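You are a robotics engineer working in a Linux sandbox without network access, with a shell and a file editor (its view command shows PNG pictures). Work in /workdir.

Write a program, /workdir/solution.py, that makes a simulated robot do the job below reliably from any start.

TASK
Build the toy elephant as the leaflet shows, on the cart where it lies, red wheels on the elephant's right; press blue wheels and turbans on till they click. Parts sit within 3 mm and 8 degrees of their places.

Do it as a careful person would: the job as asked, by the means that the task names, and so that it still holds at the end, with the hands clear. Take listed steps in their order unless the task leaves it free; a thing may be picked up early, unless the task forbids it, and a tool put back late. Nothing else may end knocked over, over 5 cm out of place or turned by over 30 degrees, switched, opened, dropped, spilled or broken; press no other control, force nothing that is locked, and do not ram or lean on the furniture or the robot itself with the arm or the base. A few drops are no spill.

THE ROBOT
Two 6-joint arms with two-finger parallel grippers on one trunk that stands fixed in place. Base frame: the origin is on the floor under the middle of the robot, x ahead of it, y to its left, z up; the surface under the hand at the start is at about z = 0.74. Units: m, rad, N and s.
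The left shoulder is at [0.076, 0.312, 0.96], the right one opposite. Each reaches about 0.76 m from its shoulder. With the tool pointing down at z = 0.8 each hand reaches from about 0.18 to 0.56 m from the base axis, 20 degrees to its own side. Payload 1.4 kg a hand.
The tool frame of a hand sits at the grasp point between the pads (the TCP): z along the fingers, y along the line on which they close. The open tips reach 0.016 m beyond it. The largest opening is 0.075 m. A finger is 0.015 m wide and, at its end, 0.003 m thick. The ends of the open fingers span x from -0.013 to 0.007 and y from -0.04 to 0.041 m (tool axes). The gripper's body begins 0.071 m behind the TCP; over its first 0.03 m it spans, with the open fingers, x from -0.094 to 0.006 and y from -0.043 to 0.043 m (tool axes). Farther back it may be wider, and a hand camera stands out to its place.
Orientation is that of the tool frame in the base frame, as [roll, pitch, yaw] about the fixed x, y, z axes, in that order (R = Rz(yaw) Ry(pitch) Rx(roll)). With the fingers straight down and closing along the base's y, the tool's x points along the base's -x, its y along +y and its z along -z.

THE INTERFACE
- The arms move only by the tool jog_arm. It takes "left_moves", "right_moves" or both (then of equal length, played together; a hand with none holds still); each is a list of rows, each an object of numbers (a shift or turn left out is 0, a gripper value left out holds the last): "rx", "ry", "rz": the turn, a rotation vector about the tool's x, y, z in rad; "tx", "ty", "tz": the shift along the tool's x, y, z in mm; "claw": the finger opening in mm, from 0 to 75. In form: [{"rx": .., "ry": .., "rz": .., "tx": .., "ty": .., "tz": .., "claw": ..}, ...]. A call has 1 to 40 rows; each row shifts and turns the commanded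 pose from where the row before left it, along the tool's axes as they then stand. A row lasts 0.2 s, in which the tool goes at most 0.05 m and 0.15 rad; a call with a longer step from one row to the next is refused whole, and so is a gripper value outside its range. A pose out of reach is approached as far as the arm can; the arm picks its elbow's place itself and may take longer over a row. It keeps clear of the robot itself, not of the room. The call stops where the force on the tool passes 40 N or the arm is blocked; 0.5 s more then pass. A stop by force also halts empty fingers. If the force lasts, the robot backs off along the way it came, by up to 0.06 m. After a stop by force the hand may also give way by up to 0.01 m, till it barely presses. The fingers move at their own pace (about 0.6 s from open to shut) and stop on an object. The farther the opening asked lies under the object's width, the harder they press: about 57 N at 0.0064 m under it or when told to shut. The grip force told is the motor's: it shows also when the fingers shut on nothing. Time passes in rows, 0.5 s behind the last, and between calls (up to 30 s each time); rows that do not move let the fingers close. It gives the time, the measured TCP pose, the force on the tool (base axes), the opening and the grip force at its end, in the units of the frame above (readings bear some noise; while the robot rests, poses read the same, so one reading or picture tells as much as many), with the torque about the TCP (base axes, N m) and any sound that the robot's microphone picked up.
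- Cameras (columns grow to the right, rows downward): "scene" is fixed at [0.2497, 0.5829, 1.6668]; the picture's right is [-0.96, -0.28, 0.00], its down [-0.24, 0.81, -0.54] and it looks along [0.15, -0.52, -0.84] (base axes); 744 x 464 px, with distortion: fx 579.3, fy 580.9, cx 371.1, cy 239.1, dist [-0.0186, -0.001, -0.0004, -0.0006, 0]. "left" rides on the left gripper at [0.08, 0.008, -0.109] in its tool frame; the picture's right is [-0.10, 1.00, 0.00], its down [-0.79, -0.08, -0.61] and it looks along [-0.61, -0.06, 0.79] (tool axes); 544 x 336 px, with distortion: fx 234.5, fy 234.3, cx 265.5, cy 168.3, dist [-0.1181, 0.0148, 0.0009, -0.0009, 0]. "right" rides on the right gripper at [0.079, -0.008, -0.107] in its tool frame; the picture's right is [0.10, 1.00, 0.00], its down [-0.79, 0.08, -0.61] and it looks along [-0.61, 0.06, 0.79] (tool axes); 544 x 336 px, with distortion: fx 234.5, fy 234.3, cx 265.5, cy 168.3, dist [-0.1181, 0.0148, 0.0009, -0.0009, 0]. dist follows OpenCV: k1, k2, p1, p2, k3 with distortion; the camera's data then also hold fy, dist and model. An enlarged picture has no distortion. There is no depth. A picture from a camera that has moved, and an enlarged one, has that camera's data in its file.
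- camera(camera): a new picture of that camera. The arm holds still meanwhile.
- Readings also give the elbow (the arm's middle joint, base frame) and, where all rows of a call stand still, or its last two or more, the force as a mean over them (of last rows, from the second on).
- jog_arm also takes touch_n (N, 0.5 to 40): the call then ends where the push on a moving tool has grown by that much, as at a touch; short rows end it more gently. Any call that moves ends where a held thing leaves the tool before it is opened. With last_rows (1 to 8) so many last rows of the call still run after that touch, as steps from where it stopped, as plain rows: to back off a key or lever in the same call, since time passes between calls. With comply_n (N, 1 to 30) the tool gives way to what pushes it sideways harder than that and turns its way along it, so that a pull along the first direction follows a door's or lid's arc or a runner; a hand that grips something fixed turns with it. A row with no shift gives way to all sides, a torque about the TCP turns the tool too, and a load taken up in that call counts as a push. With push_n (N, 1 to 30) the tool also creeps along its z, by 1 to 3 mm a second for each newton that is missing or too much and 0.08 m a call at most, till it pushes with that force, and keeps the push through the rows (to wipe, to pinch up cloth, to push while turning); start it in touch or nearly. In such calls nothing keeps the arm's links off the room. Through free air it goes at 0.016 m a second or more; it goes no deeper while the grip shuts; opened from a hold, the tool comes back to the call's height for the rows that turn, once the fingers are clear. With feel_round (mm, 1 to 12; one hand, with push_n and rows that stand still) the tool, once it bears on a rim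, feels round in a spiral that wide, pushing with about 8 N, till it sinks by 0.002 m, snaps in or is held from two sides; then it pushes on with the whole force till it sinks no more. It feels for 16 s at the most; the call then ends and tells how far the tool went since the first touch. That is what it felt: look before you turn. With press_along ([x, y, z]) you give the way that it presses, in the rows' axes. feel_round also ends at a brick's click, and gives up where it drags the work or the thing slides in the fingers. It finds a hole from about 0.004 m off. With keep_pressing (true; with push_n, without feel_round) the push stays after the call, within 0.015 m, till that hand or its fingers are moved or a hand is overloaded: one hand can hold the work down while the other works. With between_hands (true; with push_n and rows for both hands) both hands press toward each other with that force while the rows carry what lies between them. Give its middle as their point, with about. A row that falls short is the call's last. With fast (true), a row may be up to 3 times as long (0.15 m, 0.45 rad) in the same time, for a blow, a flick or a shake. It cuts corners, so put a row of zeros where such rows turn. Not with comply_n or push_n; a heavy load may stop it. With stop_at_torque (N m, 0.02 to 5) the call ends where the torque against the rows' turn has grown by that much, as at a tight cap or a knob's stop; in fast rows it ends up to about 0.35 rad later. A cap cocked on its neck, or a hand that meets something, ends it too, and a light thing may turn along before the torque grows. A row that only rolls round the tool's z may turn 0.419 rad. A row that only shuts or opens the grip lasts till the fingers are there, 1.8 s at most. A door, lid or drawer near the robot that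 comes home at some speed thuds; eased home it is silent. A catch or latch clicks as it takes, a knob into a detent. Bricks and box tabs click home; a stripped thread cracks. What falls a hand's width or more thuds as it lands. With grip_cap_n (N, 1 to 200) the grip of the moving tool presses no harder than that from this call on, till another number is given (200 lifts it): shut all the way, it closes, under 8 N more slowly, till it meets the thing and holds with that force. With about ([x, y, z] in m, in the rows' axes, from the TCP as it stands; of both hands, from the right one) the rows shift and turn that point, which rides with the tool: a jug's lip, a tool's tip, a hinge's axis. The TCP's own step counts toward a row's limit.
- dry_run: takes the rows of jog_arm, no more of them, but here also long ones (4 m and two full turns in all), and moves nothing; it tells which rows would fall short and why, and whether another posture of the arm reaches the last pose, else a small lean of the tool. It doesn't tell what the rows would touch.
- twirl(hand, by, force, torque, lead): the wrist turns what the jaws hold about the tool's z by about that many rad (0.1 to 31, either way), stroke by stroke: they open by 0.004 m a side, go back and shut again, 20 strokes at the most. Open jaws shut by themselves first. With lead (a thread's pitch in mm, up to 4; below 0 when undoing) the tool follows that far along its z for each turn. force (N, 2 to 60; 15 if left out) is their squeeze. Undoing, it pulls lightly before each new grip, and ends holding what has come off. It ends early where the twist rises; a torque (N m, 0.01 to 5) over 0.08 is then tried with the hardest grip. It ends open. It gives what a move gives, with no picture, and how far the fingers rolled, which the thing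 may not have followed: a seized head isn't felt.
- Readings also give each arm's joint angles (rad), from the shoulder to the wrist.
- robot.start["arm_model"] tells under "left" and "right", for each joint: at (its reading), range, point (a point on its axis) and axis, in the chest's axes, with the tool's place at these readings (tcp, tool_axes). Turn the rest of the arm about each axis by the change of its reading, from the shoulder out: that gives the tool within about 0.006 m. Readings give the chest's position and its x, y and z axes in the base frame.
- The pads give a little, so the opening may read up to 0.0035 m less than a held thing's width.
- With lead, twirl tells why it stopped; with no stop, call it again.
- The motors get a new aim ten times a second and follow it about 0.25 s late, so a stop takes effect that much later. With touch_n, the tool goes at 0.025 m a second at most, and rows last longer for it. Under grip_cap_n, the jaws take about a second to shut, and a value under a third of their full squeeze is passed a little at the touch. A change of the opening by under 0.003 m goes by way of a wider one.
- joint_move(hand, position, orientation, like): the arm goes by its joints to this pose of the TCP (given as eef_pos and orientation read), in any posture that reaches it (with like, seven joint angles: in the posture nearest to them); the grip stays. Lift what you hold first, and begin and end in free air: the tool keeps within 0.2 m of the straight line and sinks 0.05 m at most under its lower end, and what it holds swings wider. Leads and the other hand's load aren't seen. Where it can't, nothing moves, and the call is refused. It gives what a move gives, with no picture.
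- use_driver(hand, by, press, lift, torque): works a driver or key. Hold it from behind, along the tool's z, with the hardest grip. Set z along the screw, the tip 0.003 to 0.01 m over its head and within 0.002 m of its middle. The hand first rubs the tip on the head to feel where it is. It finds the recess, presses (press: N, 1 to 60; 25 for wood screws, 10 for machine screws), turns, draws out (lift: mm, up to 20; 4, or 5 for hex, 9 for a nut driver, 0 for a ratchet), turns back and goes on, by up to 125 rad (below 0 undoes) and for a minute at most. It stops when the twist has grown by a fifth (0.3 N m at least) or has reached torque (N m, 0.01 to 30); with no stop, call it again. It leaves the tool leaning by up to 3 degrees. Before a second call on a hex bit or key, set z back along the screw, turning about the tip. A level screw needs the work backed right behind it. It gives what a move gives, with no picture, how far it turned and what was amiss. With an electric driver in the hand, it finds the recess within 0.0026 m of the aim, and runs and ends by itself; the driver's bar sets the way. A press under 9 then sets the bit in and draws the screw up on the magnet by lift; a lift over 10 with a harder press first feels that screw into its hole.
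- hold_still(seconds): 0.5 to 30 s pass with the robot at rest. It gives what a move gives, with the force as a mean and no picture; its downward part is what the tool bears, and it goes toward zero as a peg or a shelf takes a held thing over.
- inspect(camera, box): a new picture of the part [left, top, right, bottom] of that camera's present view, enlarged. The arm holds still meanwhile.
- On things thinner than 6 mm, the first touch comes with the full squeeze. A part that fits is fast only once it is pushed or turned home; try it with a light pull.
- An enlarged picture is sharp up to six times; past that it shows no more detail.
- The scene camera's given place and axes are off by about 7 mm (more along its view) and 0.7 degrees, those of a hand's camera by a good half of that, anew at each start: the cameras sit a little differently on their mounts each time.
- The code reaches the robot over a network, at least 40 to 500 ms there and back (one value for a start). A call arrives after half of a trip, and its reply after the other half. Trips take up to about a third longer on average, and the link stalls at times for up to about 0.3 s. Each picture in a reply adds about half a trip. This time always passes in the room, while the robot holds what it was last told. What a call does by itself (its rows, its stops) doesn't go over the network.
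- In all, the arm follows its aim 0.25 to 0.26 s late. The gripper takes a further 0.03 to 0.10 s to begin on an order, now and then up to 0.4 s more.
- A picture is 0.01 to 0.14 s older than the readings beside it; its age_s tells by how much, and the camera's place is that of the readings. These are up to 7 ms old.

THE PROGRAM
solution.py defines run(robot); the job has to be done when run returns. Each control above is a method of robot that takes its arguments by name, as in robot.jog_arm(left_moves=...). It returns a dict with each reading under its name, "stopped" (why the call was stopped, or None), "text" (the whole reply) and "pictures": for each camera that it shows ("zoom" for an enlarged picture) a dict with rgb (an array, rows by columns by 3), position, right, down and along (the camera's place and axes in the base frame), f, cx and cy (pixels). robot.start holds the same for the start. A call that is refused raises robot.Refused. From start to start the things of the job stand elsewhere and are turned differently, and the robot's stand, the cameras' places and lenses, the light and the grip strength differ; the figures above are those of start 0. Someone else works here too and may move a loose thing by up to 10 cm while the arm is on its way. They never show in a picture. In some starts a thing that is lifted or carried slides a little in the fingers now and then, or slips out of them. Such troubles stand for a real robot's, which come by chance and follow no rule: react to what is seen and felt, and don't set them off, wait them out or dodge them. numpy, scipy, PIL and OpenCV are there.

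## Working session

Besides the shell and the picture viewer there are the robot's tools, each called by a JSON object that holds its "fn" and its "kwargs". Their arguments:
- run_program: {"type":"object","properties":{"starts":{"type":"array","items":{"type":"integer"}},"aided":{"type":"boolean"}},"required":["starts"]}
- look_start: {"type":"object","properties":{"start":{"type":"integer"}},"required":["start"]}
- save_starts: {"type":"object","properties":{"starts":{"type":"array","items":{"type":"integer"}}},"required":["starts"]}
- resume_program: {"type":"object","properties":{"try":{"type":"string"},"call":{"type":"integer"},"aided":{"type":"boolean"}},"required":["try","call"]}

Start 0 reads:
t: 0.0
left_eef_pos: [0.2492, 0.4799, 0.9903]
left_orientation: [3.128, 0.0, -3.138]
left_contact_force: [0.6, 0.0, 1.0]
left_torque: [-0.01, 0.02, 0.01]
left_gripper_width: 0.075
left_gripper_force: 0.0
left_joint angles: [-0.651, 0.077, 0.0, 1.705, 1.351, 1.583, -0.648]
left_elbow: [0.092, 0.324, 1.2229]
right_eef_pos: [0.2736, -0.4437, 0.9916]
right_orientation: [-3.13, 0.002, 3.14]
right_contact_force: [0.0, 0.7, -0.2]
right_torque: [0.0, 0.03, 0.01]
right_gripper_width: 0.075
right_gripper_force: 0.1
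right_joint angles: [-0.504, 0.08, 0.0, 1.695, 1.358, 1.58, -0.503]
right_elbow: [0.0959, -0.3199, 1.223]
chest position: [-0.0, 0.0, 0.9601]
chest axes: [[1.0, -0.0002, 0.0], [0.0002, 1.0, 0.0], [0.0, 0.0, 1.0]]
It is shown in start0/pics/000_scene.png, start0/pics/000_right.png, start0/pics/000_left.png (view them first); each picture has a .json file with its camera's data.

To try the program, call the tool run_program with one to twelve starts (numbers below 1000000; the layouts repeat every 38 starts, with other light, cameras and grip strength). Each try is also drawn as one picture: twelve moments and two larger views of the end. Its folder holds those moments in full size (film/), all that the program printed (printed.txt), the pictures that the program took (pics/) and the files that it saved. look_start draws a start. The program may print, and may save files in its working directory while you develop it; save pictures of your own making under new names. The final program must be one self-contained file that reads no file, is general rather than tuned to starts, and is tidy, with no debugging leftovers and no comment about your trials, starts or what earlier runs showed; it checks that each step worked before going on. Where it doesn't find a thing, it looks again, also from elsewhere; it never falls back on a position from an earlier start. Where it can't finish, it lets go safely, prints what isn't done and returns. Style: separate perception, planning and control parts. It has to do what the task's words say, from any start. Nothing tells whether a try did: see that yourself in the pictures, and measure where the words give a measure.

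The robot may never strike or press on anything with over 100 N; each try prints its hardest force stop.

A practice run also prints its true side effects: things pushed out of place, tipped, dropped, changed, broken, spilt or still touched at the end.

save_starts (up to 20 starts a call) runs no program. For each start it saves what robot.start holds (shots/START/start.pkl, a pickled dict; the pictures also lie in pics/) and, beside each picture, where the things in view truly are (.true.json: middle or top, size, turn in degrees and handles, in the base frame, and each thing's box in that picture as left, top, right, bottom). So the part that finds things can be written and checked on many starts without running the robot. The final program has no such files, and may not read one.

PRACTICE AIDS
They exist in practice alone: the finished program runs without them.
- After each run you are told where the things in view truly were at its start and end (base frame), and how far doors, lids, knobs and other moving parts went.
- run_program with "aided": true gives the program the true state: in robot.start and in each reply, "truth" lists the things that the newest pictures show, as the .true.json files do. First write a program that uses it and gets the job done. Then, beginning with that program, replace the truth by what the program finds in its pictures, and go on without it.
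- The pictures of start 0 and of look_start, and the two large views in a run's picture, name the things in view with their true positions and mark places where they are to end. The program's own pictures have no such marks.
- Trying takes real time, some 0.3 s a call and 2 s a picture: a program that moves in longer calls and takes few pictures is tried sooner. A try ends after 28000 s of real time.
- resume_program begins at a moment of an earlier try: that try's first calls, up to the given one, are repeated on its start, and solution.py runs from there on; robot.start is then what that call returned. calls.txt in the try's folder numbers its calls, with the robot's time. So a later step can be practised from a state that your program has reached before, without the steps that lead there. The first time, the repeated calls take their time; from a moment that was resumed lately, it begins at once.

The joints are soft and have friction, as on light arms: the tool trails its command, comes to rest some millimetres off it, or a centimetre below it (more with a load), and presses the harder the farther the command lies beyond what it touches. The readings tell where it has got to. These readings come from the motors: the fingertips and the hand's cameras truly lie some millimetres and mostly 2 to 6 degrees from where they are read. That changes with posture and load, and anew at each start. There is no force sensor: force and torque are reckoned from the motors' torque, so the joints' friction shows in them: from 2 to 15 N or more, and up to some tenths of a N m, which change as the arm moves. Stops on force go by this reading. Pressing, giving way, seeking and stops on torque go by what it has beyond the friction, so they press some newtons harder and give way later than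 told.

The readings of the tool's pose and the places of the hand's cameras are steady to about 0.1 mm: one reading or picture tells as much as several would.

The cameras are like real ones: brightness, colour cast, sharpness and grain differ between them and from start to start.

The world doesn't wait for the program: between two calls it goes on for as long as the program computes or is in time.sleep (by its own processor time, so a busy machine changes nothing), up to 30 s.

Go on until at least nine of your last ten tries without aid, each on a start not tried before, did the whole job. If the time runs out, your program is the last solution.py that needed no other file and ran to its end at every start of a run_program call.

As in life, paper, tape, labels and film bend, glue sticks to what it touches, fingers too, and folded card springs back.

```bash
cd /workdir; ls -laR . | head -60; cat start0/pics/*.json; nproc; free -g; python3 -c "import sys,numpy,scipy,cv2;print(sys.version,numpy.__version__,scipy.__version__,cv2.__version__)"; pip list 2>/dev/null
```

```text
.:
total 16
drwxr-xr-x  4 agent agent 4096 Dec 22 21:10 .
drwxr-xr-x 22 root  root  4096 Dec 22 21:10 ..
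drwxr-xr-x  2 agent agent 4096 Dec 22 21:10 pics
drwxr-xr-x  3 agent agent 4096 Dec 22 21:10 start0

./pics:
total 8
drwxr-xr-x 2 agent agent 4096 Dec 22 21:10 .
drwxr-xr-x 4 agent agent 4096 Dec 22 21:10 ..

./start0:
total 12
drwxr-xr-x 3 agent agent 4096 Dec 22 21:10 .
drwxr-xr-x 4 agent agent 4096 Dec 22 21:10 ..
drwxr-xr-x 2 agent agent 4096 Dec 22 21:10 pics

./start0/pics:
total 1072
drwxr-xr-x 2 agent agent   4096 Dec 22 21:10 .
drwxr-xr-x 3 agent agent   4096 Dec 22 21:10 ..
-rw-r--r-- 1 agent agent    275 Jan  1  1970 000_left.json
-rw-r--r-- 1 agent agent 262389 Jan  1  1970 000_left.png
-rw-r--r-- 1 agent agent    277 Jan  1  1970 000_right.json
-rw-r--r-- 1 agent agent 304602 Jan  1  1970 000_right.png
-rw-r--r-- 1 agent agent    277 Jan  1  1970 000_scene.json
-rw-r--r-- 1 agent agent 502811 Jan  1  1970 000_scene.png
{"position": [0.1686, 0.4858, 1.0996], "right": [0.0944, 0.9954, 0.0148], "down": [0.788, -0.0838, 0.61], "along": [0.6085, -0.0459, -0.7923], "f": 234.5, "cx": 265.5, "cy": 168.3, "fy": 234.3, "dist": [-0.1181, 0.0148, 0.0009, -0.0009, 0], "model": "radial", "age_s": 0.034}{"position": [0.195, -0.4505, 1.0989], "right": [-0.0949, 0.9954, -0.0111], "down": [0.7869, 0.0818, 0.6117], "along": [0.6098, 0.0492, -0.791], "f": 234.5, "cx": 265.5, "cy": 168.3, "fy": 234.3, "dist": [-0.1181, 0.0148, 0.0009, -0.0009, 0], "model": "radial", "age_s": 0.041}{"position": [0.2497, 0.5829, 1.6668], "right": [-0.9592, -0.2826, 0.0], "down": [-0.2374, 0.8057, -0.5426], "along": [0.1534, -0.5205, -0.84], "f": 579.3, "cx": 371.1, "cy": 239.1, "fy": 580.9, "dist": [-0.0186, -0.001, -0.0004, -0.0006, 0], "model": "radial", "age_s": 0.023}2
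               total        used        free      shared  buff/cache   available
Mem:               3           0           3           0           0           3
Swap:              0           0           0
3.13.15 (main, Aug  5 2026, 12:25:43) [GCC 15.3.0] 2.3.5 1.16.1 4.12.0
```

View /workdir/start0/pics/000_scene.png

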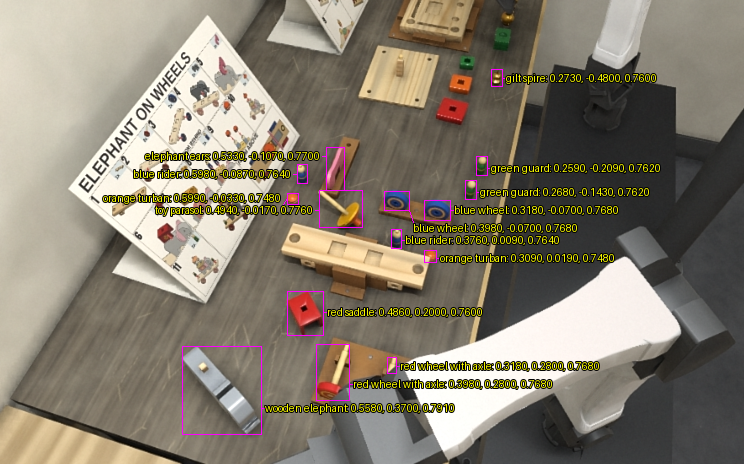

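View /workdir/start0/pics/000_right.png

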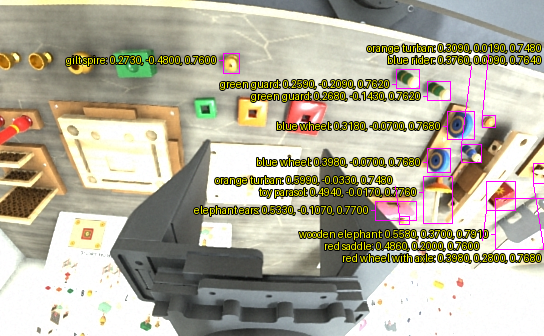

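View /workdir/start0/pics/000_left.png

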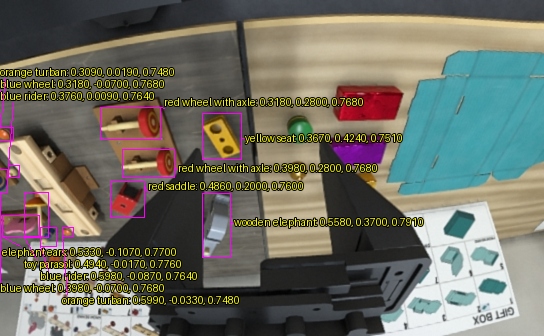

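{"fn": "save_starts", "kwargs": {"starts": [0,1,2,3,4,5,6,7,8,9,10,11,12,13,14,15,16,17,18,19]}}

```text
shots/0: start.pkl, pics/000_scene.true.json, pics/000_right.true.json, pics/000_left.true.json
shots/1: start.pkl, pics/000_scene.true.json, pics/000_right.true.json, pics/000_left.true.json
shots/2: start.pkl, pics/000_scene.true.json, pics/000_right.true.json, pics/000_left.true.json
shots/3: start.pkl, pics/000_scene.true.json, pics/000_right.true.json, pics/000_left.true.json
shots/4: start.pkl, pics/000_scene.true.json, pics/000_right.true.json, pics/000_left.true.json
shots/5: start.pkl, pics/000_scene.true.json, pics/000_right.true.json, pics/000_left.true.json
shots/6: start.pkl, pics/000_scene.true.json, pics/000_right.true.json, pics/000_left.true.json
shots/7: start.pkl, pics/000_scene.true.json, pics/000_right.true.json, pics/000_left.true.json
shots/8: start.pkl, pics/000_scene.true.json, pics/000_right.true.json, pics/000_left.true.json
shots/9: start.pkl, pics/000_scene.true.json, pics/000_right.true.json, pics/000_left.true.json
shots/10: start.pkl, pics/000_scene.true.json, pics/000_right.true.json, pics/000_left.true.json
shots/11: start.pkl, pics/000_scene.true.json, pics/000_right.true.json, pics/000_left.true.json
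shots/12: start.pkl, pics/000_scene.true.json, pics/000_right.true.json, pics/000_left.true.json
shots/13: start.pkl, pics/000_scene.true.json, pics/000_right.true.json, pics/000_left.true.json
shots/14: start.pkl, pics/000_scene.true.json, pics/000_right.true.json, pics/000_left.true.json
shots/15: start.pkl, pics/000_scene.true.json, pics/000_right.true.json, pics/000_left.true.json
shots/16: start.pkl, pics/000_scene.true.json, pics/000_right.true.json, pics/000_left.true.json
shots/17: start.pkl, pics/000_scene.true.json, pics/000_right.true.json, pics/000_left.true.json
shots/18: start.pkl, pics/000_scene.true.json, pics/000_right.true.json, pics/000_left.true.json
shots/19: start.pkl, pics/000_scene.true.json, pics/000_right.true.json, pics/000_left.true.json
```

```bash
cd /workdir; cat > solution.py <<'E'
import numpy as np
from PIL import Image
def run(robot):
    s=robot.start
    for k,v in s.items():
        if k!='pictures': print(k,':',v)
    boxes=[[60,10,310,310],[60,120,200,260],[130,10,300,160],[130,160,270,310],[180,90,310,220],[270,190,450,310],[170,330,280,440],[270,130,390,240],[370,140,500,270],[280,280,420,420]]
    for b in boxes:
        r=robot.inspect(camera='scene',box=b)
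        print(r['text'], {k:(v if k!='rgb' else v.shape) for k,v in r['pictures']['zoom'].items()})
E
```

```text
(no output)
```

{"fn": "run_program", "kwargs": {"starts": [0], "aided": true}}

```text
start 0: the program ran to its end; ended at 5 s after 10 calls; force stops 0; side effects: none; picture: runs/002_start0/film.png
truly, at the start (base frame, m): red wheel with axle middle [0.318, 0.28, 0.768], turned -69.0 degrees; red wheel with axle middle [0.398, 0.28, 0.768], turned -69.0 degrees; wooden elephant middle [0.558, 0.37, 0.791], turned 152.0 degrees; elephant ears middle [0.533, -0.107, 0.77], turned -90.0 degrees; red saddle middle [0.486, 0.2, 0.76], turned -45.0 degrees; yellow seat middle [0.367, 0.424, 0.751], turned 17.0 degrees; toy parasol middle [0.494, -0.017, 0.776], turned -89.0 degrees; blue rider middle [0.598, -0.087, 0.764], turned 144.0 degrees; green guard middle [0.268, -0.143, 0.762], turned 41.0 degrees; blue rider middle [0.376, 0.009, 0.764], turned -62.0 degrees; green guard middle [0.259, -0.209, 0.762], turned -109.0 degrees; blue wheel middle [0.318, -0.07, 0.768], turned 180.0 degrees; blue wheel middle [0.398, -0.07, 0.768], turned 180.0 degrees; orange turban middle [0.599, -0.033, 0.748], turned 129.0 degrees; orange turban middle [0.309, 0.019, 0.748], turned -41.0 degrees; gilt spire middle [0.273, -0.48, 0.76], turned -90.0 degrees
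truly, at the end (base frame, m): red wheel with axle middle [0.318, 0.28, 0.768], turned -69.0 degrees; red wheel with axle middle [0.398, 0.28, 0.768], turned -69.0 degrees; wooden elephant middle [0.558, 0.37, 0.791], turned 152.0 degrees; elephant ears middle [0.533, -0.107, 0.77], turned -90.0 degrees; red saddle middle [0.486, 0.2, 0.76], turned -45.0 degrees; yellow seat middle [0.367, 0.424, 0.751], turned 17.0 degrees; toy parasol middle [0.494, -0.017, 0.776], turned -89.0 degrees; blue rider middle [0.598, -0.087, 0.764], turned 144.0 degrees; green guard middle [0.268, -0.143, 0.762], turned 41.0 degrees; blue rider middle [0.376, 0.009, 0.764], turned -62.0 degrees; green guard middle [0.259, -0.209, 0.762], turned -109.0 degrees; blue wheel middle [0.318, -0.07, 0.768], turned 180.0 degrees; blue wheel middle [0.398, -0.07, 0.768], turned 180.0 degrees; orange turban middle [0.599, -0.033, 0.748], turned 129.0 degrees; orange turban middle [0.309, 0.019, 0.748], turned -41.0 degrees; gilt spire middle [0.273, -0.48, 0.76], turned -90.0 degrees
: 1906.3, 'cx': 1168.3, 'cy': 392.6, 'age_s': 0.025, 'rgb': (462, 744, 3)}
3.06 times; it has an f, cx and cy of its own {'position': array([0.2497, 0.5829, 1.6668]), 'right': array([-0.9592, -0.2826,  0.    ]), 'down': array([-0.2374,  0.8057, -0.5426]), 'along': array([ 0.1534, -0.5205, -0.84  ]), 'f': 1774.9, 'cx': 852.1, 'cy': 703.4, 'age_s': 0.033, 'rgb': (462, 744, 3)}
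3.08 times; it has an f, cx and cy of its own {'position': array([0.2497, 0.5829, 1.6668]), 'right': array([-0.9592, -0.2826,  0.    ]), 'down': array([-0.2374,  0.8057, -0.5426]), 'along': array([ 0.1534, -0.5205, -0.84  ]), 'f': 1783.0, 'cx': 899.5, 'cy': 243.3, 'age_s': 0.028, 'rgb': (462, 744, 3)}
3.55 times; it has an f, cx and cy of its own {'position': array([0.2497, 0.5829, 1.6668]), 'right': array([-0.9592, -0.2826,  0.    ]), 'down': array([-0.2374,  0.8057, -0.5426]), 'along': array([ 0.1534, -0.5205, -0.84  ]), 'f': 2058.5, 'cx': 820.8, 'cy': 529.4, 'age_s': 0.033, 'rgb': (462, 744, 3)}
3.85 times; it has an f, cx and cy of its own {'position': array([0.2497, 0.5829, 1.6668]), 'right': array([-0.9592, -0.2826,  0.    ]), 'down': array([-0.2374,  0.8057, -0.5426]), 'along': array([ 0.1534, -0.5205, -0.84  ]), 'f': 2232.5, 'cx': 414.6, 'cy': 188.9, 'age_s': 0.032, 'rgb': (462, 744, 3)}
4.18 times; it has an f, cx and cy of its own {'position': array([0.2497, 0.5829, 1.6668]), 'right': array([-0.9592, -0.2826,  0.    ]), 'down': array([-0.2374,  0.8057, -0.5426]), 'along': array([ 0.1534, -0.5205, -0.84  ]), 'f': 2419.9, 'cx': 984.0, 'cy': -379.1, 'age_s': 0.04, 'rgb': (462, 744, 3)}
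4.21 times; it has an f, cx and cy of its own {'position': array([0.2497, 0.5829, 1.6668]), 'right': array([-0.9592, -0.2826,  0.    ]), 'down': array([-0.2374,  0.8057, -0.5426]), 'along': array([ 0.1534, -0.5205, -0.84  ]), 'f': 2436.7, 'cx': 544.9, 'cy': 457.8, 'age_s': 0.025, 'rgb': (462, 744, 3)}
3.56 times; it has an f, cx and cy of its own {'position': array([0.2497, 0.5829, 1.6668]), 'right': array([-0.9592, -0.2826,  0.    ]), 'down': array([-0.2374,  0.8057, -0.5426]), 'along': array([ 0.1534, -0.5205, -0.84  ]), 'f': 2059.8, 'cx': 144.3, 'cy': 351.9, 'age_s': 0.017, 'rgb': (462, 744, 3)}
3.30 times; it has an f, cx and cy of its own {'position': array([0.2497, 0.5829, 1.6668]), 'right': array([-0.9592, -0.2826,  0.    ]), 'down': array([-0.2374,  0.8057, -0.5426]), 'along': array([ 0.1534, -0.5205, -0.84  ]), 'f': 1909.7, 'cx': 441.6, 'cy': -134.5, 'age_s': 0.029, 'rgb': (462, 744, 3)}
```

```bash
cd /workdir; ls -R runs | head -80; head -c 7000 runs/002_start0/printed.txt; echo; cat shots/0/pics/000_scene.true.json
```

```text
runs:
002_start0

runs/002_start0:
calls.txt
film
film.png
pics
printed.txt
solution.py

runs/002_start0/film:
00_0s.png
01_0s.png
02_0s.png
03_0s.png
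04_0s.png
05_0s.png
06_5s.png
07_5s.png
08_5s.png
09_5s.png
10_5s.png
11_5s.png

runs/002_start0/pics:
000_left.json
000_left.png
000_right.json
000_right.png
000_scene.json
000_scene.png
001_zoom.json
001_zoom.png
002_zoom.json
002_zoom.png
003_zoom.json
003_zoom.png
004_zoom.json
004_zoom.png
005_zoom.json
005_zoom.png
006_zoom.json
006_zoom.png
007_zoom.json
007_zoom.png
008_zoom.json
008_zoom.png
009_zoom.json
009_zoom.png
010_zoom.json
010_zoom.png
stopped : None
text : t: 0.0
left_eef_pos: [0.2492, 0.4799, 0.9903]
left_orientation: [3.128, 0.0, -3.138]
left_contact_force: [0.6, 0.0, 1.0]
left_torque: [-0.01, 0.02, 0.01]
left_gripper_width: 0.075
left_gripper_force: 0.0
left_joint angles: [-0.651, 0.077, 0.0, 1.705, 1.351, 1.583, -0.648]
left_elbow: [0.092, 0.324, 1.2229]
right_eef_pos: [0.2736, -0.4437, 0.9916]
right_orientation: [-3.13, 0.002, 3.14]
right_contact_force: [0.0, 0.7, -0.2]
right_torque: [0.0, 0.03, 0.01]
right_gripper_width: 0.075
right_gripper_force: 0.1
right_joint angles: [-0.504, 0.08, 0.0, 1.695, 1.358, 1.58, -0.503]
right_elbow: [0.0959, -0.3199, 1.223]
chest position: [-0.0, 0.0, 0.9601]
chest axes: [[1.0, -0.0002, 0.0], [0.0002, 1.0, 0.0], [0.0, 0.0, 1.0]]
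t : 0.0
left_eef_pos : [0.2492, 0.4799, 0.9903]
left_orientation : [3.128, 0.0, -3.138]
left_contact_force : [0.6, 0.0, 1.0]
left_torque : [-0.01, 0.02, 0.01]
left_gripper_width : 0.075
left_gripper_force : 0.0
left_joint angles : [-0.651, 0.077, 0.0, 1.705, 1.351, 1.583, -0.648]
left_elbow : [0.092, 0.324, 1.2229]
right_eef_pos : [0.2736, -0.4437, 0.9916]
right_orientation : [-3.13, 0.002, 3.14]
right_contact_force : [0.0, 0.7, -0.2]
right_torque : [0.0, 0.03, 0.01]
right_gripper_width : 0.075
right_gripper_force : 0.1
right_joint angles : [-0.504, 0.08, 0.0, 1.695, 1.358, 1.58, -0.503]
right_elbow : [0.0959, -0.3199, 1.223]
chest position : [-0.0, 0.0, 0.9601]
chest axes : [[1.0, -0.0002, 0.0], [0.0002, 1.0, 0.0], [0.0, 0.0, 1.0]]
truth : [{'name': 'red wheel with axle', 'centre': [0.318, 0.28, 0.768], 'size': [0.047, 0.047, 0.089], 'yaw': -69.0, 'tilt': 90, 'foot_top_z': [0.744, 0.791]}, {'name': 'red wheel with axle', 'centre': [0.398, 0.28, 0.768], 'size': [0.047, 0.047, 0.089], 'yaw': -69.0, 'tilt': 90, 'foot_top_z': [0.744, 0.791]}, {'name': 'wooden elephant', 'centre': [0.558, 0.37, 0.791], 'size': [0.147, 0.028, 0.102], 'yaw': 152.0, 'tilt': 0, 'foot_top_z': [0.74, 0.842]}, {'name': 'elephant ears', 'centre': [0.533, -0.107, 0.77], 'size': [0.09, 0.007, 0.053], 'yaw': -90.0, 'tilt': 0, 'foot_top_z': [0.744, 0.797]}, {'name': 'red saddle', 'centre': [0.486, 0.2, 0.76], 'size': [0.054, 0.039, 0.04], 'yaw': -45.0, 'tilt': 0, 'foot_top_z': [0.74, 0.78]}, {'name': 'yellow seat', 'centre': [0.367, 0.424, 0.751], 'size': [0.07, 0.034, 0.022], 'yaw': 17.0, 'tilt': 0, 'foot_top_z': [0.74, 0.762]}, {'name': 'toy parasol', 'centre': [0.494, -0.017, 0.776], 'size': [0.056, 0.056, 0.103], 'yaw': -89.0, 'tilt': 129, 'foot_top_z': [0.718, 0.834]}, {'name': 'blue rider', 'centre':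 [0.598, -0.087, 0.764], 'size': [0.018, 0.018, 0.048], 'yaw': 144.0, 'tilt': 0, 'foot_top_z': [0.74, 0.787]}, {'name': 'green guard', 'centre': [0.268, -0.143, 0.762], 'size': [0.018, 0.018, 0.044], 'yaw': 41.0, 'tilt': 0, 'foot_top_z': [0.74, 0.784]}, {'name': 'blue rider', 'centre': [0.376, 0.009, 0.764], 'size': [0.018, 0.018, 0.048], 'yaw': -62.0, 'tilt': 0, 'foot_top_z': [0.74, 0.787]}, {'name': 'green guard', 'centre': [0.259, -0.209, 0.762], 'size': [0.018, 0.018, 0.044], 'yaw': -109.0, 'tilt': 0, 'foot_top_z': [0.74, 0.784]}, {'name': 'blue wheel', 'centre': [0.318, -0.07, 0.768], 'size': [0.047, 0.047, 0.013], 'yaw': 180.0, 'tilt': 90, 'foot_top_z': [0.744, 0.791]}, {'name': 'blue wheel', 'centre': [0.398, -0.07, 0.768], 'size': [0.047, 0.047, 0.013], 'yaw': 180.0, 'tilt': 90, 'foot_top_z': [0.744, 0.791]}, {'name': 'orange turban', 'centre': [0.599, -0.033, 0.748], 'size': [0.021, 0.021, 0.016], 'yaw': 129.0, 'tilt': 0, 'foot_top_z': [0.74, 0.756]}, {'name': 'orange turban', 'centre': [0.309, 0.019, 0.748], 'size': [0.021, 0.021, 0.016], 'yaw': -41.0, 'tilt': 0, 'foot_top_z': [0.74, 0.756]}, {'name': 'gilt spire', 'centre': [0.273, -0.48, 0.76], 'size': [0.021, 0.021, 0.04], 'yaw': -90.0, 'tilt': 0, 'foot_top_z': [0.74, 0.78]}]
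arm_model : {'left': {'at': [-0.65171, 0.07679, 0.0, 1.70484, 1.35123, 1.58232, -0.64717], 'range': [[-2.58309, 3.01942], [-1.53589, 2.05949], [0.0, 0.0], [0.03491, 3.05433], [-1.53589, 1.53589], [0.03491, 3.10669], [-2.05949, 2.05949]], 'point': [[0.06, 0.3, -0.0409], [0.0759, 0.3121, 0.0], [0.0759, 0.3121, 0.0], [0.092, 0.3244, 0.2632], [0.2925, 0.4773, 0.2706], [0.3244, 0.5017, 0.197], [0.293, 0.4782, 0.1613]], 'axis': [[0.0, 0.0, -1.0], [-0.6065, 0.7951, 0.0], [0.0, 0.0, 0.0], [-0.6065, 0.7951, 0.0], [-0.6065, 0.7951, 0.0], [0.7951, 0.6065, 0.0087], [0.0001, -0.0144, 0.9999]], 'slides': [False, False, False, False, False, False, False], 'tcp': [0.249, 0.4799, 0.0304], 'tool_axes': [[-1.0, -0.0045, 0.0], [-0.0045, 0.9999, 0.0144], [-0.0001, 0.0144, -0.9999]]}, 'right': {'at': [-0.5044, 0.08081, 0.0, 1.69541, 1.35839, 1.58005, -0.503], 'range': [[-2.58309, 3.01942], [-1.53589, 2.05949], [0.0, 0.0], [0.03491, 3.05433], [-1.53589, 1.53589], [0.03491, 3.10669], [-2.05949, 2.05949]], 'point': [[0.06, -0.3, -0.0409], [0.0775, -0.3096, 0.0], [0.0775, -0.3096, 0.0], [0.0962, -0.3199, 0.2631], [0.3169, -0.4417, 0.2719], [0.3519, -0.4611, 0.1982], [0.3174, -0.4424, 0.1626]], 'axis': [[0.0, 0.0, 1.0], [0.4832, 0.8755, 0.0], [0.0, 0.0, 0.0], [0.4832, 0.8755, 0.0], [0.4832, 0.8755, 0.0], [-0.8755, 0.4832, -0.007], [0.0017, -0.0115, -0.9999]], 'slides': [False, False, False, False, False, False, False], 'tcp': [0.2736, -0.4439, 0.0315], 'tool_axes': [[-1.0, 0.0013, -0.0017], [0.0013, 0.9999, -0.0115], [0.0017, -0.0115, -0.9999]]}}
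1.53 times; it has an f, cx and cy of its own {'position': array([0.2497, 0.5829, 1.6668]), 'right': array([-0.9592, -0.2826,  0.    ]), 'down': array([-0.2374,  0.8057, -0.5426]), 'along': array([ 0.1534, -0.5205, -0.84  ]), 'f': 888.0, 'cx': 600.1, 'cy': 352.7, 'age_s': 0.037, 'rgb': (462, 744, 3)}
3.29 times; it has an f, cx and cy of its own {'position': array([0.2497, 0.5829, 1.6668]), 'right': array([-0.9592, -0.2826,  0.    ]), 'down': array([-0.2374,  0.8057, -0.5426]), 'along': array([ 0.1534, -0.5205, -0.84  ]), 'f': 1906.3, 'cx': 1168.3, 'cy': 392.6, 'age_s': 0.025, 'rgb': (462, 744, 3)}
3.06 times; it has an f, cx and cy of its own {'position': array([0.2497, 0.5829, 1.6668]), 'right': array([-0.9592, -0.2826,  0.    ]), 'down': array([-0.2374,  0.8057, -0.5426]), 'along': array([ 0.1534, -0.5205, -0.84  ]), 'f': 1774.9, 'cx': 852.1, 'cy': 703.4, 'age_s': 0.033, 'rgb': (462, 744, 3)}
3.08 times; it has an f, cx and cy of its own {'position': array([0.2497, 0.5829, 1.6668]), 'right': array([-0.9592, -0.2826,  0.    ]), 'down': array([-0.2374,  0.8057, -0.5426]), 'along': array([ 0.1534, -0.5205, -0.84  ]), 'f': 1783.0, 'cx': 899.5, 'cy': 243.3, 'age_s': 0.028, 'rgb': (462, 744, 3)}
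3.55 times; it has an f, cx and cy of its own {'position': array([0.2497, 0.5829, 1.6668]), 'right': array([-0.9592, -0.2826,  0.    ]), 'down': array([-0.2374,  0.8057, -0.5426]), 'along': array([ 0.1534, -0.5205, -0.84  ]), 'f': 2058.5, 'cx': 820.8, 'cy': 529.4, 'age_s': 0.033, 'rgb': (462, 744, 3)}
3.85 times; it has an f, cx and cy of its own {'position': array([0.2497, 0.5829, 1.6668]), 'right': array([-0.9592, -0.2826,  0. 
{"time_s": 0.0, "things": [{"name": "red wheel with axle", "centre": [0.318, 0.28, 0.768], "size": [0.047, 0.047, 0.089], "yaw": -69.0, "tilt": 90, "foot_top_z": [0.744, 0.791], "box": [387, 357, 396, 373]}, {"name": "red wheel with axle", "centre": [0.398, 0.28, 0.768], "size": [0.047, 0.047, 0.089], "yaw": -69.0, "tilt": 90, "foot_top_z": [0.744, 0.791], "box": [316, 344, 349, 400]}, {"name": "wooden elephant", "centre": [0.558, 0.37, 0.791], "size": [0.147, 0.028, 0.102], "yaw": 152.0, "tilt": 0, "foot_top_z": [0.74, 0.842], "box": [182, 346, 261, 434]}, {"name": "elephant ears", "centre": [0.533, -0.107, 0.77], "size": [0.09, 0.007, 0.053], "yaw": -90.0, "tilt": 0, "foot_top_z": [0.744, 0.797], "box": [326, 147, 344, 190]}, {"name": "red saddle", "centre": [0.486, 0.2, 0.76], "size": [0.054, 0.039, 0.04], "yaw": -45.0, "tilt": 0, "foot_top_z": [0.74, 0.78], "box": [287, 291, 323, 335]}, {"name": "yellow seat", "centre": [0.367, 0.424, 0.751], "size": [0.07, 0.034, 0.022], "yaw": 17.0, "tilt": 0, "foot_top_z": [0.74, 0.762]}, {"name": "toy parasol", "centre": [0.494, -0.017, 0.776], "size": [0.056, 0.056, 0.103], "yaw": -89.0, "tilt": 129, "foot_top_z": [0.718, 0.834], "box": [319, 190, 362, 227]}, {"name": "blue rider", "centre": [0.598, -0.087, 0.764], "size": [0.018, 0.018, 0.048], "yaw": 144.0, "tilt": 0, "foot_top_z": [0.74, 0.787], "box":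 [297, 164, 307, 183]}, {"name": "green guard", "centre": [0.268, -0.143, 0.762], "size": [0.018, 0.018, 0.044], "yaw": 41.0, "tilt": 0, "foot_top_z": [0.74, 0.784], "box": [465, 180, 476, 199]}, {"name": "blue rider", "centre": [0.376, 0.009, 0.764], "size": [0.018, 0.018, 0.048], "yaw": -62.0, "tilt": 0, "foot_top_z": [0.74, 0.787], "box": [391, 229, 401, 248]}, {"name": "green guard", "centre": [0.259, -0.209, 0.762], "size": [0.018, 0.018, 0.044], "yaw": -109.0, "tilt": 0, "foot_top_z": [0.74, 0.784], "box": [476, 156, 487, 175]}, {"name": "blue wheel", "centre": [0.318, -0.07, 0.768], "size": [0.047, 0.047, 0.013], "yaw": 180.0, "tilt": 90, "foot_top_z": [0.744, 0.791], "box": [424, 200, 450, 220]}, {"name": "blue wheel", "centre": [0.398, -0.07, 0.768], "size": [0.047, 0.047, 0.013], "yaw": 180.0, "tilt": 90, "foot_top_z": [0.744, 0.791], "box": [384, 191, 409, 210]}, {"name": "orange turban", "centre": [0.599, -0.033, 0.748], "size": [0.021, 0.021, 0.016], "yaw": 129.0, "tilt": 0, "foot_top_z": [0.74, 0.756], "box": [287, 193, 298, 204]}, {"name": "orange turban", "centre": [0.309, 0.019, 0.748], "size": [0.021, 0.021, 0.016], "yaw": -41.0, "tilt": 0, "foot_top_z": [0.74, 0.756], "box": [424, 250, 436, 262]}, {"name": "gilt spire", "centre": [0.273, -0.48, 0.76], "size": [0.021, 0.021, 0.04], "yaw": -90.0, "tilt": 0, "foot_top_z": [0.74, 0.78], "box": [491, 69, 502, 86]}]}
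```

View /workdir/runs/002_start0/film.png

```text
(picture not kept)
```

```bash
cd /workdir; mkdir -p dev tmp; cat > dev/mont.py <<'E'
import sys,numpy as np
from PIL import Image,ImageDraw
def mont(files,out,cols=2,scale=1.0,label=True):
    ims=[Image.open(f).convert('RGB') if isinstance(f,str) else Image.fromarray(f) for f in files]
    ims=[i.resize((int(i.width*scale),int(i.height*scale)),Image.LANCZOS) for i in ims]
    w=max(i.width for i in ims);h=max(i.height for i in ims)
    rows=(len(ims)+cols-1)//cols
    M=Image.new('RGB',(w*cols,h*rows))
    for k,i in enumerate(ims):
        if label and isinstance(files[k],str):
            d=ImageDraw.Draw(i); t='/'.join(files[k].split('/')[-3:]).replace('pics/','').replace('.png',''); d.rectangle([0,0,6*len(t)+2,11],fill=0); d.text((1,0),t,fill=(255,255,0))
        M.paste(i,((k%cols)*w,(k//cols)*h))
    M.save(out)
if __name__=='__main__':
    mont(sys.argv[4:],sys.argv[1],int(sys.argv[2]),float(sys.argv[3]))
E
python3 dev/mont.py tmp/a.png 2 1 runs/002_start0/pics/00[6-9]_zoom.png runs/002_start0/pics/010_zoom.png runs/002_start0/pics/001_zoom.png
```

```text
(no output)
```

View /workdir/tmp/a.png

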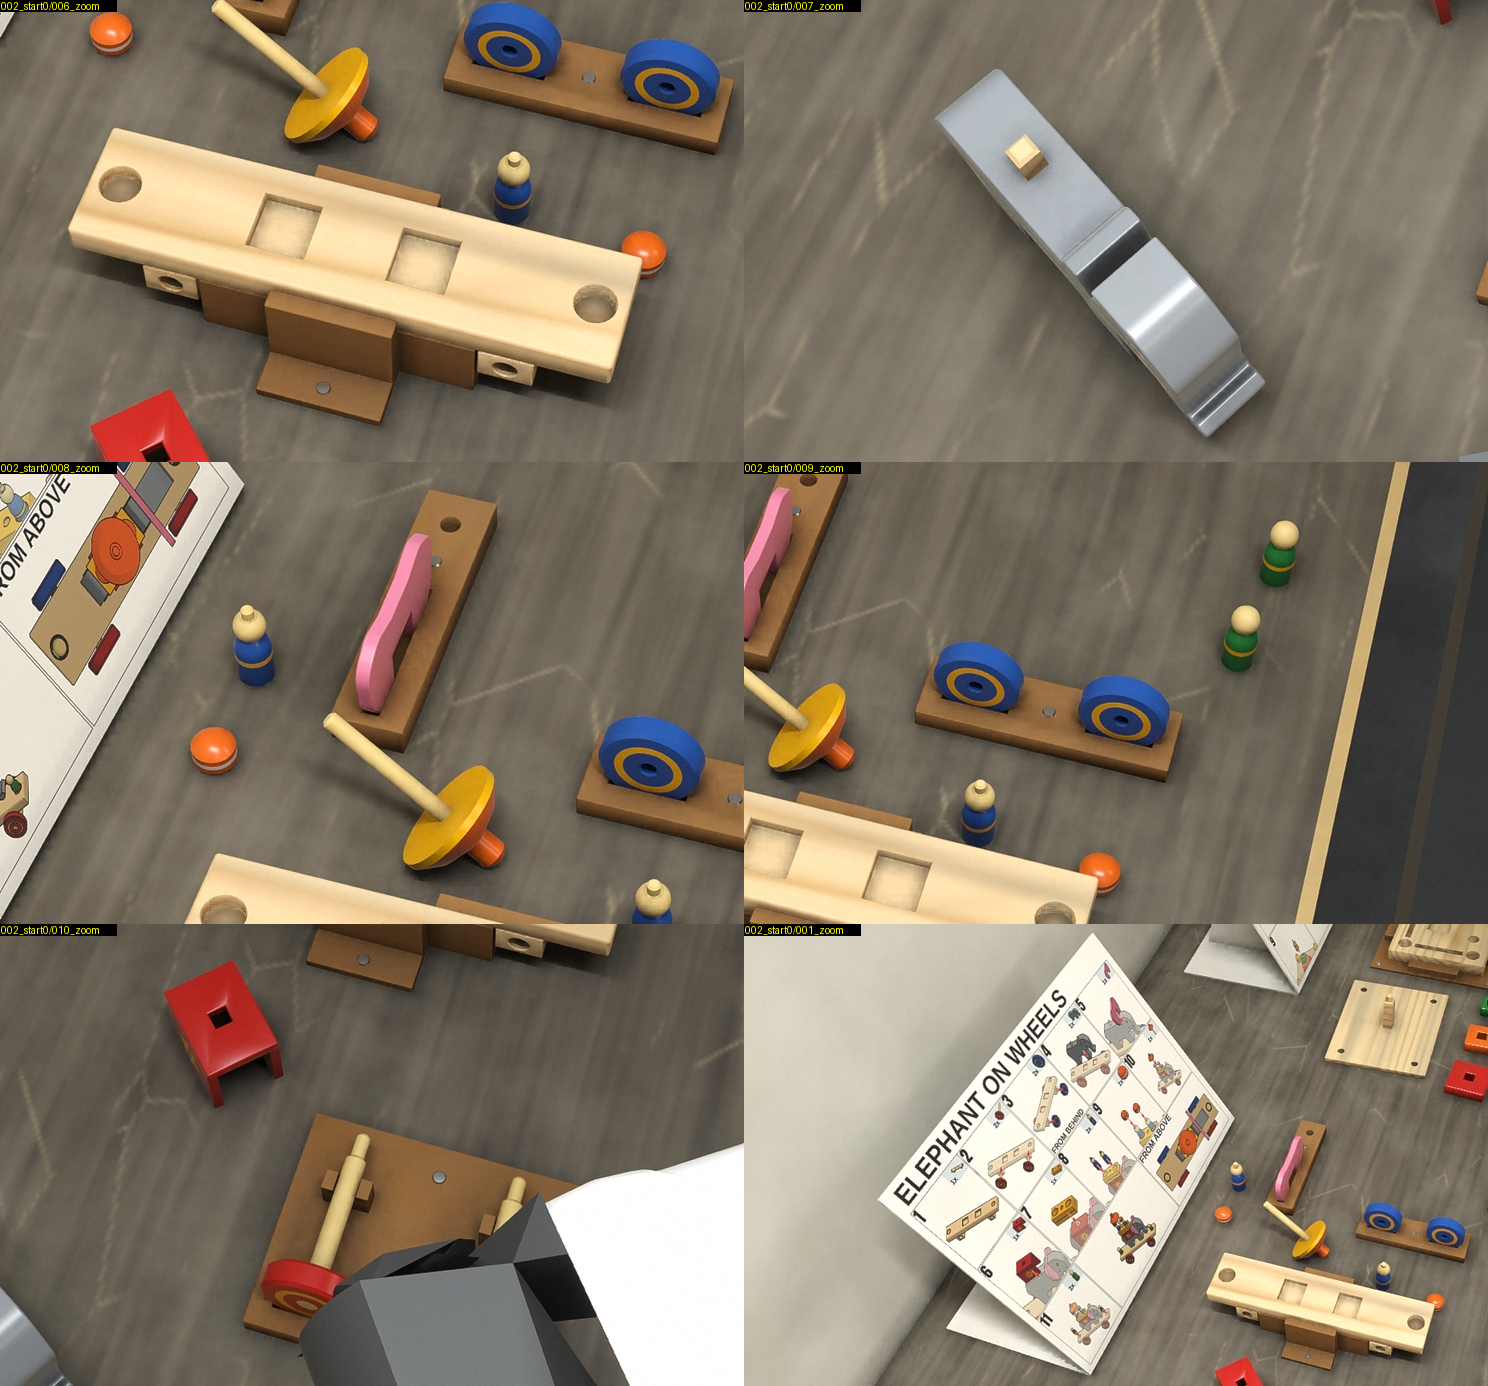

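```bash
cd /workdir; cat > solution.py <<'E'
import numpy as np
def run(robot):
    for y in range(10,310,70):
        for x in range(65,305,115):
            r=robot.inspect(camera='scene',box=[x,y,x+124,y+77])
E
python3 dev/mont.py tmp/a.png 3 0.85 shots/{1,2,3,4,5,6,7,8,9,10,11,12}/pics/000_scene.png
python3 - <<'E'
import json,glob
for s in range(20):
    T={}
    for c in ['scene','left','right']:
        for t in json.load(open(f'/workdir/shots/{s}/pics/000_{c}.true.json'))['things']:
            T[(t['name'],tuple(t['centre']))]=t
    print(s,' | '.join(f"{k[0].split()[-1][:5]} {t['centre'][0]*1000:.0f},{t['centre'][1]*1000:.0f}"+(f" {t['yaw']:.0f}/{t['tilt']}" if k[0].split()[-1] not in('rider','guard','turban') else '') for k,t in sorted(T.items())))
E
```

```text
0 rider 376,9 | rider 598,-87 | wheel 318,-70 180/90 | wheel 398,-70 180/90 | ears 533,-107 -90/0 | spire 273,-480 -90/0 | guard 259,-209 | guard 268,-143 | turba 309,19 | turba 599,-33 | saddl 486,200 -45/0 | axle 318,280 -69/90 | axle 398,280 -69/90 | paras 494,-17 -89/129 | eleph 558,370 152/0 | seat 367,424 17/0
1 rider 364,12 | rider 678,88 | wheel 368,-20 180/90 | wheel 448,-20 180/90 | ears 583,-57 -90/0 | spire 323,-430 -90/0 | guard 282,-195 | guard 505,-142 | turba 459,-175 | turba 472,-92 | saddl 318,423 153/0 | axle 368,330 -69/90 | axle 448,330 -69/90 | paras 616,-180 106/129 | eleph 589,400 -37/0 | seat 293,333 140/0
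2 rider 460,-66 | rider 608,-122 | wheel 318,-70 180/90 | wheel 398,-70 180/90 | ears 533,-107 -90/0 | guard 455,-279 | guard 702,-174 | turba 423,-216 | turba 628,-225 | cart 433,80 180/0 | saddl 516,263 -164/0 | axle 318,280 -69/90 | axle 398,280 -69/90 | paras 301,-260 -78/129 | eleph 515,194 9/0 | seat 477,362 8/0
3 rider 261,-59 | rider 339,-239 | wheel 318,-70 180/90 | wheel 398,-70 180/90 | ears 533,-107 -90/0 | guard 446,-234 | guard 598,-15 | turba 275,-206 | turba 471,-282 | cart 433,80 180/0 | saddl 321,153 172/0 | axle 318,280 -69/90 | axle 398,280 -69/90 | paras 263,-341 24/129 | eleph 579,307 36/0 | seat 238,128 -126/0
4 rider 350,-210 | rider 652,28 | wheel 418,-20 180/90 | wheel 498,-20 180/90 | ears 633,-57 -90/0 | guard 341,20 | guard 524,29 | turba 347,106 | turba 423,185 | cart 533,130 180/0 | saddl 706,375 94/0 | axle 418,330 -69/90 | axle 498,330 -69/90 | paras 478,-138 -104/129 | eleph 627,306 -98/0 | seat 473,456 163/0
5 rider 476,-164 | rider 579,-69 | wheel 318,-120 180/90 | wheel 398,-120 180/90 | ears 533,-157 -90/0 | guard 247,-307 | guard 363,-228 | turba 313,-233 | turba 506,-13 | cart 433,30 180/0 | saddl 235,416 54/0 | axle 318,230 -69/90 | axle 398,230 -69/90 | paras 577,-286 70/129 | eleph 528,266 -7/0 | seat 330,365 4/0
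6 rider 342,-176 | rider 636,103 | wheel 318,-70 -180/90 | wheel 398,-70 -180/90 | ears 533,-107 -90/0 | spire 273,-480 -90/0 | guard 379,-277 | guard 473,-141 | turba 468,-63 | turba 614,-117 | saddl 493,250 -99/0 | axle 318,280 -69/90 | axle 398,280 -69/90 | paras 483,-233 -96/129 | eleph 535,392 -144/0 | seat 599,240 151/0
7 rider 290,-78 | rider 506,-275 | wheel 368,-170 180/90 | wheel 448,-170 180/90 | ears 583,-207 -90/0 | guard 533,-215 | guard 537,-153 | turba 342,-388 | turba 560,-90 | cart 483,-20 180/0 | saddl 342,68 -123/0 | axle 368,180 -69/90 | axle 448,180 -69/90 | paras 342,-312 20/129 | eleph 663,221 6/0 | seat 321,287 16/0
8 rider 198,55 | rider 404,-222 | wheel 268,-20 180/90 | wheel 348,-20 180/90 | ears 483,-57 -90/0 | guard 185,171 | guard 297,-121 | turba 274,-197 | turba 556,-65 | cart 383,130 180/0 | saddl 372,451 53/0 | axle 268,330 -69/90 | axle 348,330 -69/90 | paras 326,31 65/129 | eleph 537,394 -79/0 | seat 495,217 178/0
9 rider 411,-67 | rider 539,16 | wheel 268,-70 180/90 | wheel 348,-70 180/90 | ears 483,-107 -90/0 | guard 283,17 | guard 411,-279 | turba 295,-231 | turba 396,202 | cart 383,80 180/0 | saddl 514,158 89/0 | axle 268,280 -69/90 | axle 348,280 -69/90 | paras 492,-272 44/129 | eleph 511,308 -120/0 | seat 190,350 85/0
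10 rider 367,-106 | rider 442,-195 | wheel 268,30 180/90 | wheel 348,30 180/90 | ears 483,-7 -90/0 | guard 269,79 | guard 535,-68 | turba 312,89 | turba 426,21 | cart 383,180 180/0 | saddl 294,490 -48/0 | axle 268,380 -69/90 | axle 348,380 -69/90 | paras 561,56 91/129 | eleph 489,344 2/0 | seat 519,442 -83/0
11 rider 369,6 | rider 624,-140 | wheel 318,-70 180/90 | wheel 398,-70 180/90 | ears 533,-107 -90/0 | spire 273,-480 -90/0 | guard 392,-277 | guard 486,-7 | turba 237,-200 | turba 656,-237 | saddl 465,348 -86/0 | axle 318,280 -69/90 | axle 398,280 -69/90 | paras 344,-184 180/129 | eleph 587,361 167/0 | seat 264,167 -87/0
12 rider 240,-83 | rider 414,-266 | wheel 318,-120 180/90 | wheel 398,-120 180/90 | ears 533,-157 -90/0 | guard 365,-203 | guard 494,-216 | turba 239,-4 | turba 592,-84 | cart 433,30 180/0 | saddl 523,111 -91/0 | axle 318,230 -69/90 | axle 398,230 -69/90 | paras 480,-58 94/129 | eleph 545,261 175/0 | seat 240,97 132/0
13 rider 280,-165 | rider 388,-215 | wheel 368,-70 180/90 | wheel 448,-70 180/90 | ears 583,-107 -90/0 | spire 323,-480 -90/0 | guard 285,-10 | guard 513,-171 | turba 271,-86 | turba 593,-252 | saddl 616,419 -18/0 | axle 368,280 -69/90 | axle 448,280 -69/90 | paras 431,-116 101/129 | eleph 573,242 -57/0 | seat 348,412 -129/0
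14 rider 357,-138 | rider 396,173 | wheel 418,-70 180/90 | wheel 498,-70 180/90 | ears 633,-107 -90/0 | guard 345,0 | guard 593,19 | jar 463,555 -90/0 | turba 367,-278 | turba 509,-149 | saddl 329,147 -90/0 | axle 418,280 -69/90 | axle 498,280 -69/90 | paras 621,-257 -160/128 | eleph 633,398 147/0 | seat 342,318 -109/0
15 rider 344,114 | rider 631,-95 | wheel 318,30 180/90 | wheel 398,30 180/90 | ears 533,-7 -90/0 | spire 273,-380 -90/0 | guard 388,-119 | guard 474,40 | turba 366,-68 | turba 456,-22 | saddl 566,525 -19/0 | axle 318,380 -69/90 | axle 398,380 -69/90 | paras 266,-117 37/129 | eleph 552,377 -107/0 | seat 244,445 80/0
16 rider 188,89 | rider 424,-138 | wheel 268,-20 -180/90 | wheel 348,-20 -180/90 | ears 483,-57 -90/0 | guard 219,-80 | guard 290,-236 | turba 272,-104 | turba 424,27 | cart 383,130 -180/0 | saddl 300,452 119/0 | axle 268,330 -69/90 | axle 348,330 -69/90 | paras 302,-173 95/129 | eleph 510,448 79/0 | seat 522,216 -63/0
17 rider 369,-19 | rider 577,-96 | wheel 418,-70 180/90 | wheel 498,-70 180/90 | ears 633,-107 -90/0 | guard 423,-138 | guard 503,170 | jar 463,555 -90/0 | turba 410,-234 | turba 423,17 | saddl 627,176 79/0 | axle 418,280 -69/90 | axle 498,280 -69/90 | paras 761,-182 108/129 | eleph 656,309 -92/0 | seat 422,159 -10/0
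18 rider 227,-85 | rider 343,-392 | wheel 318,-170 180/90 | wheel 398,-170 180/90 | ears 533,-207 -90/0 | guard 268,-72 | guard 466,-387 | turba 356,-102 | turba 697,-335 | cart 433,-20 180/0 | saddl 244,298 105/0 | axle 318,180 -69/90 | axle 398,180 -69/90 | paras 292,-240 -123/129 | eleph 642,224 -29/0 | seat 345,73 -8/0
19 rider 250,-201 | rider 570,-96 | wheel 318,-70 180/90 | wheel 398,-70 180/90 | ears 533,-107 -90/0 | guard 380,-178 | guard 650,-203 | turba 254,-266 | turba 366,15 | cart 433,80 180/0 | saddl 232,337 75/0 | axle 318,280 -69/90 | axle 398,280 -69/90 | paras 511,-286 42/129 | eleph 578,238 -73/0 | seat 496,214 71/0
```

{"fn": "run_program", "kwargs": {"starts": [0], "aided": true}}

```text
start 0: the program ran to its end; ended at 7 s after 15 calls; force stops 0; side effects: none; picture: runs/003_start0/film.png
truly, at the start (base frame, m): red wheel with axle middle [0.318, 0.28, 0.768], turned -69.0 degrees; red wheel with axle middle [0.398, 0.28, 0.768], turned -69.0 degrees; wooden elephant middle [0.558, 0.37, 0.791], turned 152.0 degrees; elephant ears middle [0.533, -0.107, 0.77], turned -90.0 degrees; red saddle middle [0.486, 0.2, 0.76], turned -45.0 degrees; yellow seat middle [0.367, 0.424, 0.751], turned 17.0 degrees; toy parasol middle [0.494, -0.017, 0.776], turned -89.0 degrees; blue rider middle [0.598, -0.087, 0.764], turned 144.0 degrees; green guard middle [0.268, -0.143, 0.762], turned 41.0 degrees; blue rider middle [0.376, 0.009, 0.764], turned -62.0 degrees; green guard middle [0.259, -0.209, 0.762], turned -109.0 degrees; blue wheel middle [0.318, -0.07, 0.768], turned 180.0 degrees; blue wheel middle [0.398, -0.07, 0.768], turned 180.0 degrees; orange turban middle [0.599, -0.033, 0.748], turned 129.0 degrees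; orange turban middle [0.309, 0.019, 0.748], turned -41.0 degrees; gilt spire middle [0.273, -0.48, 0.76], turned -90.0 degrees
truly, at the end (base frame, m): red wheel with axle middle [0.318, 0.28, 0.768], turned -69.0 degrees; red wheel with axle middle [0.398, 0.28, 0.768], turned -69.0 degrees; wooden elephant middle [0.558, 0.37, 0.791], turned 152.0 degrees; elephant ears middle [0.533, -0.107, 0.77], turned -90.0 degrees; red saddle middle [0.486, 0.2, 0.76], turned -45.0 degrees; yellow seat middle [0.367, 0.424, 0.751], turned 17.0 degrees; toy parasol middle [0.494, -0.017, 0.776], turned -89.0 degrees; blue rider middle [0.598, -0.087, 0.764], turned 144.0 degrees; green guard middle [0.268, -0.143, 0.762], turned 41.0 degrees; blue rider middle [0.376, 0.009, 0.764], turned -62.0 degrees; green guard middle [0.259, -0.209, 0.762], turned -109.0 degrees; blue wheel middle [0.318, -0.07, 0.768], turned 180.0 degrees; blue wheel middle [0.398, -0.07, 0.768], turned 180.0 degrees; orange turban middle [0.599, -0.033, 0.748], turned 129.0 degrees; orange turban middle [0.309, 0.019, 0.748], turned -41.0 degrees; gilt spire middle [0.273, -0.48, 0.76], turned -90.0 degrees
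```

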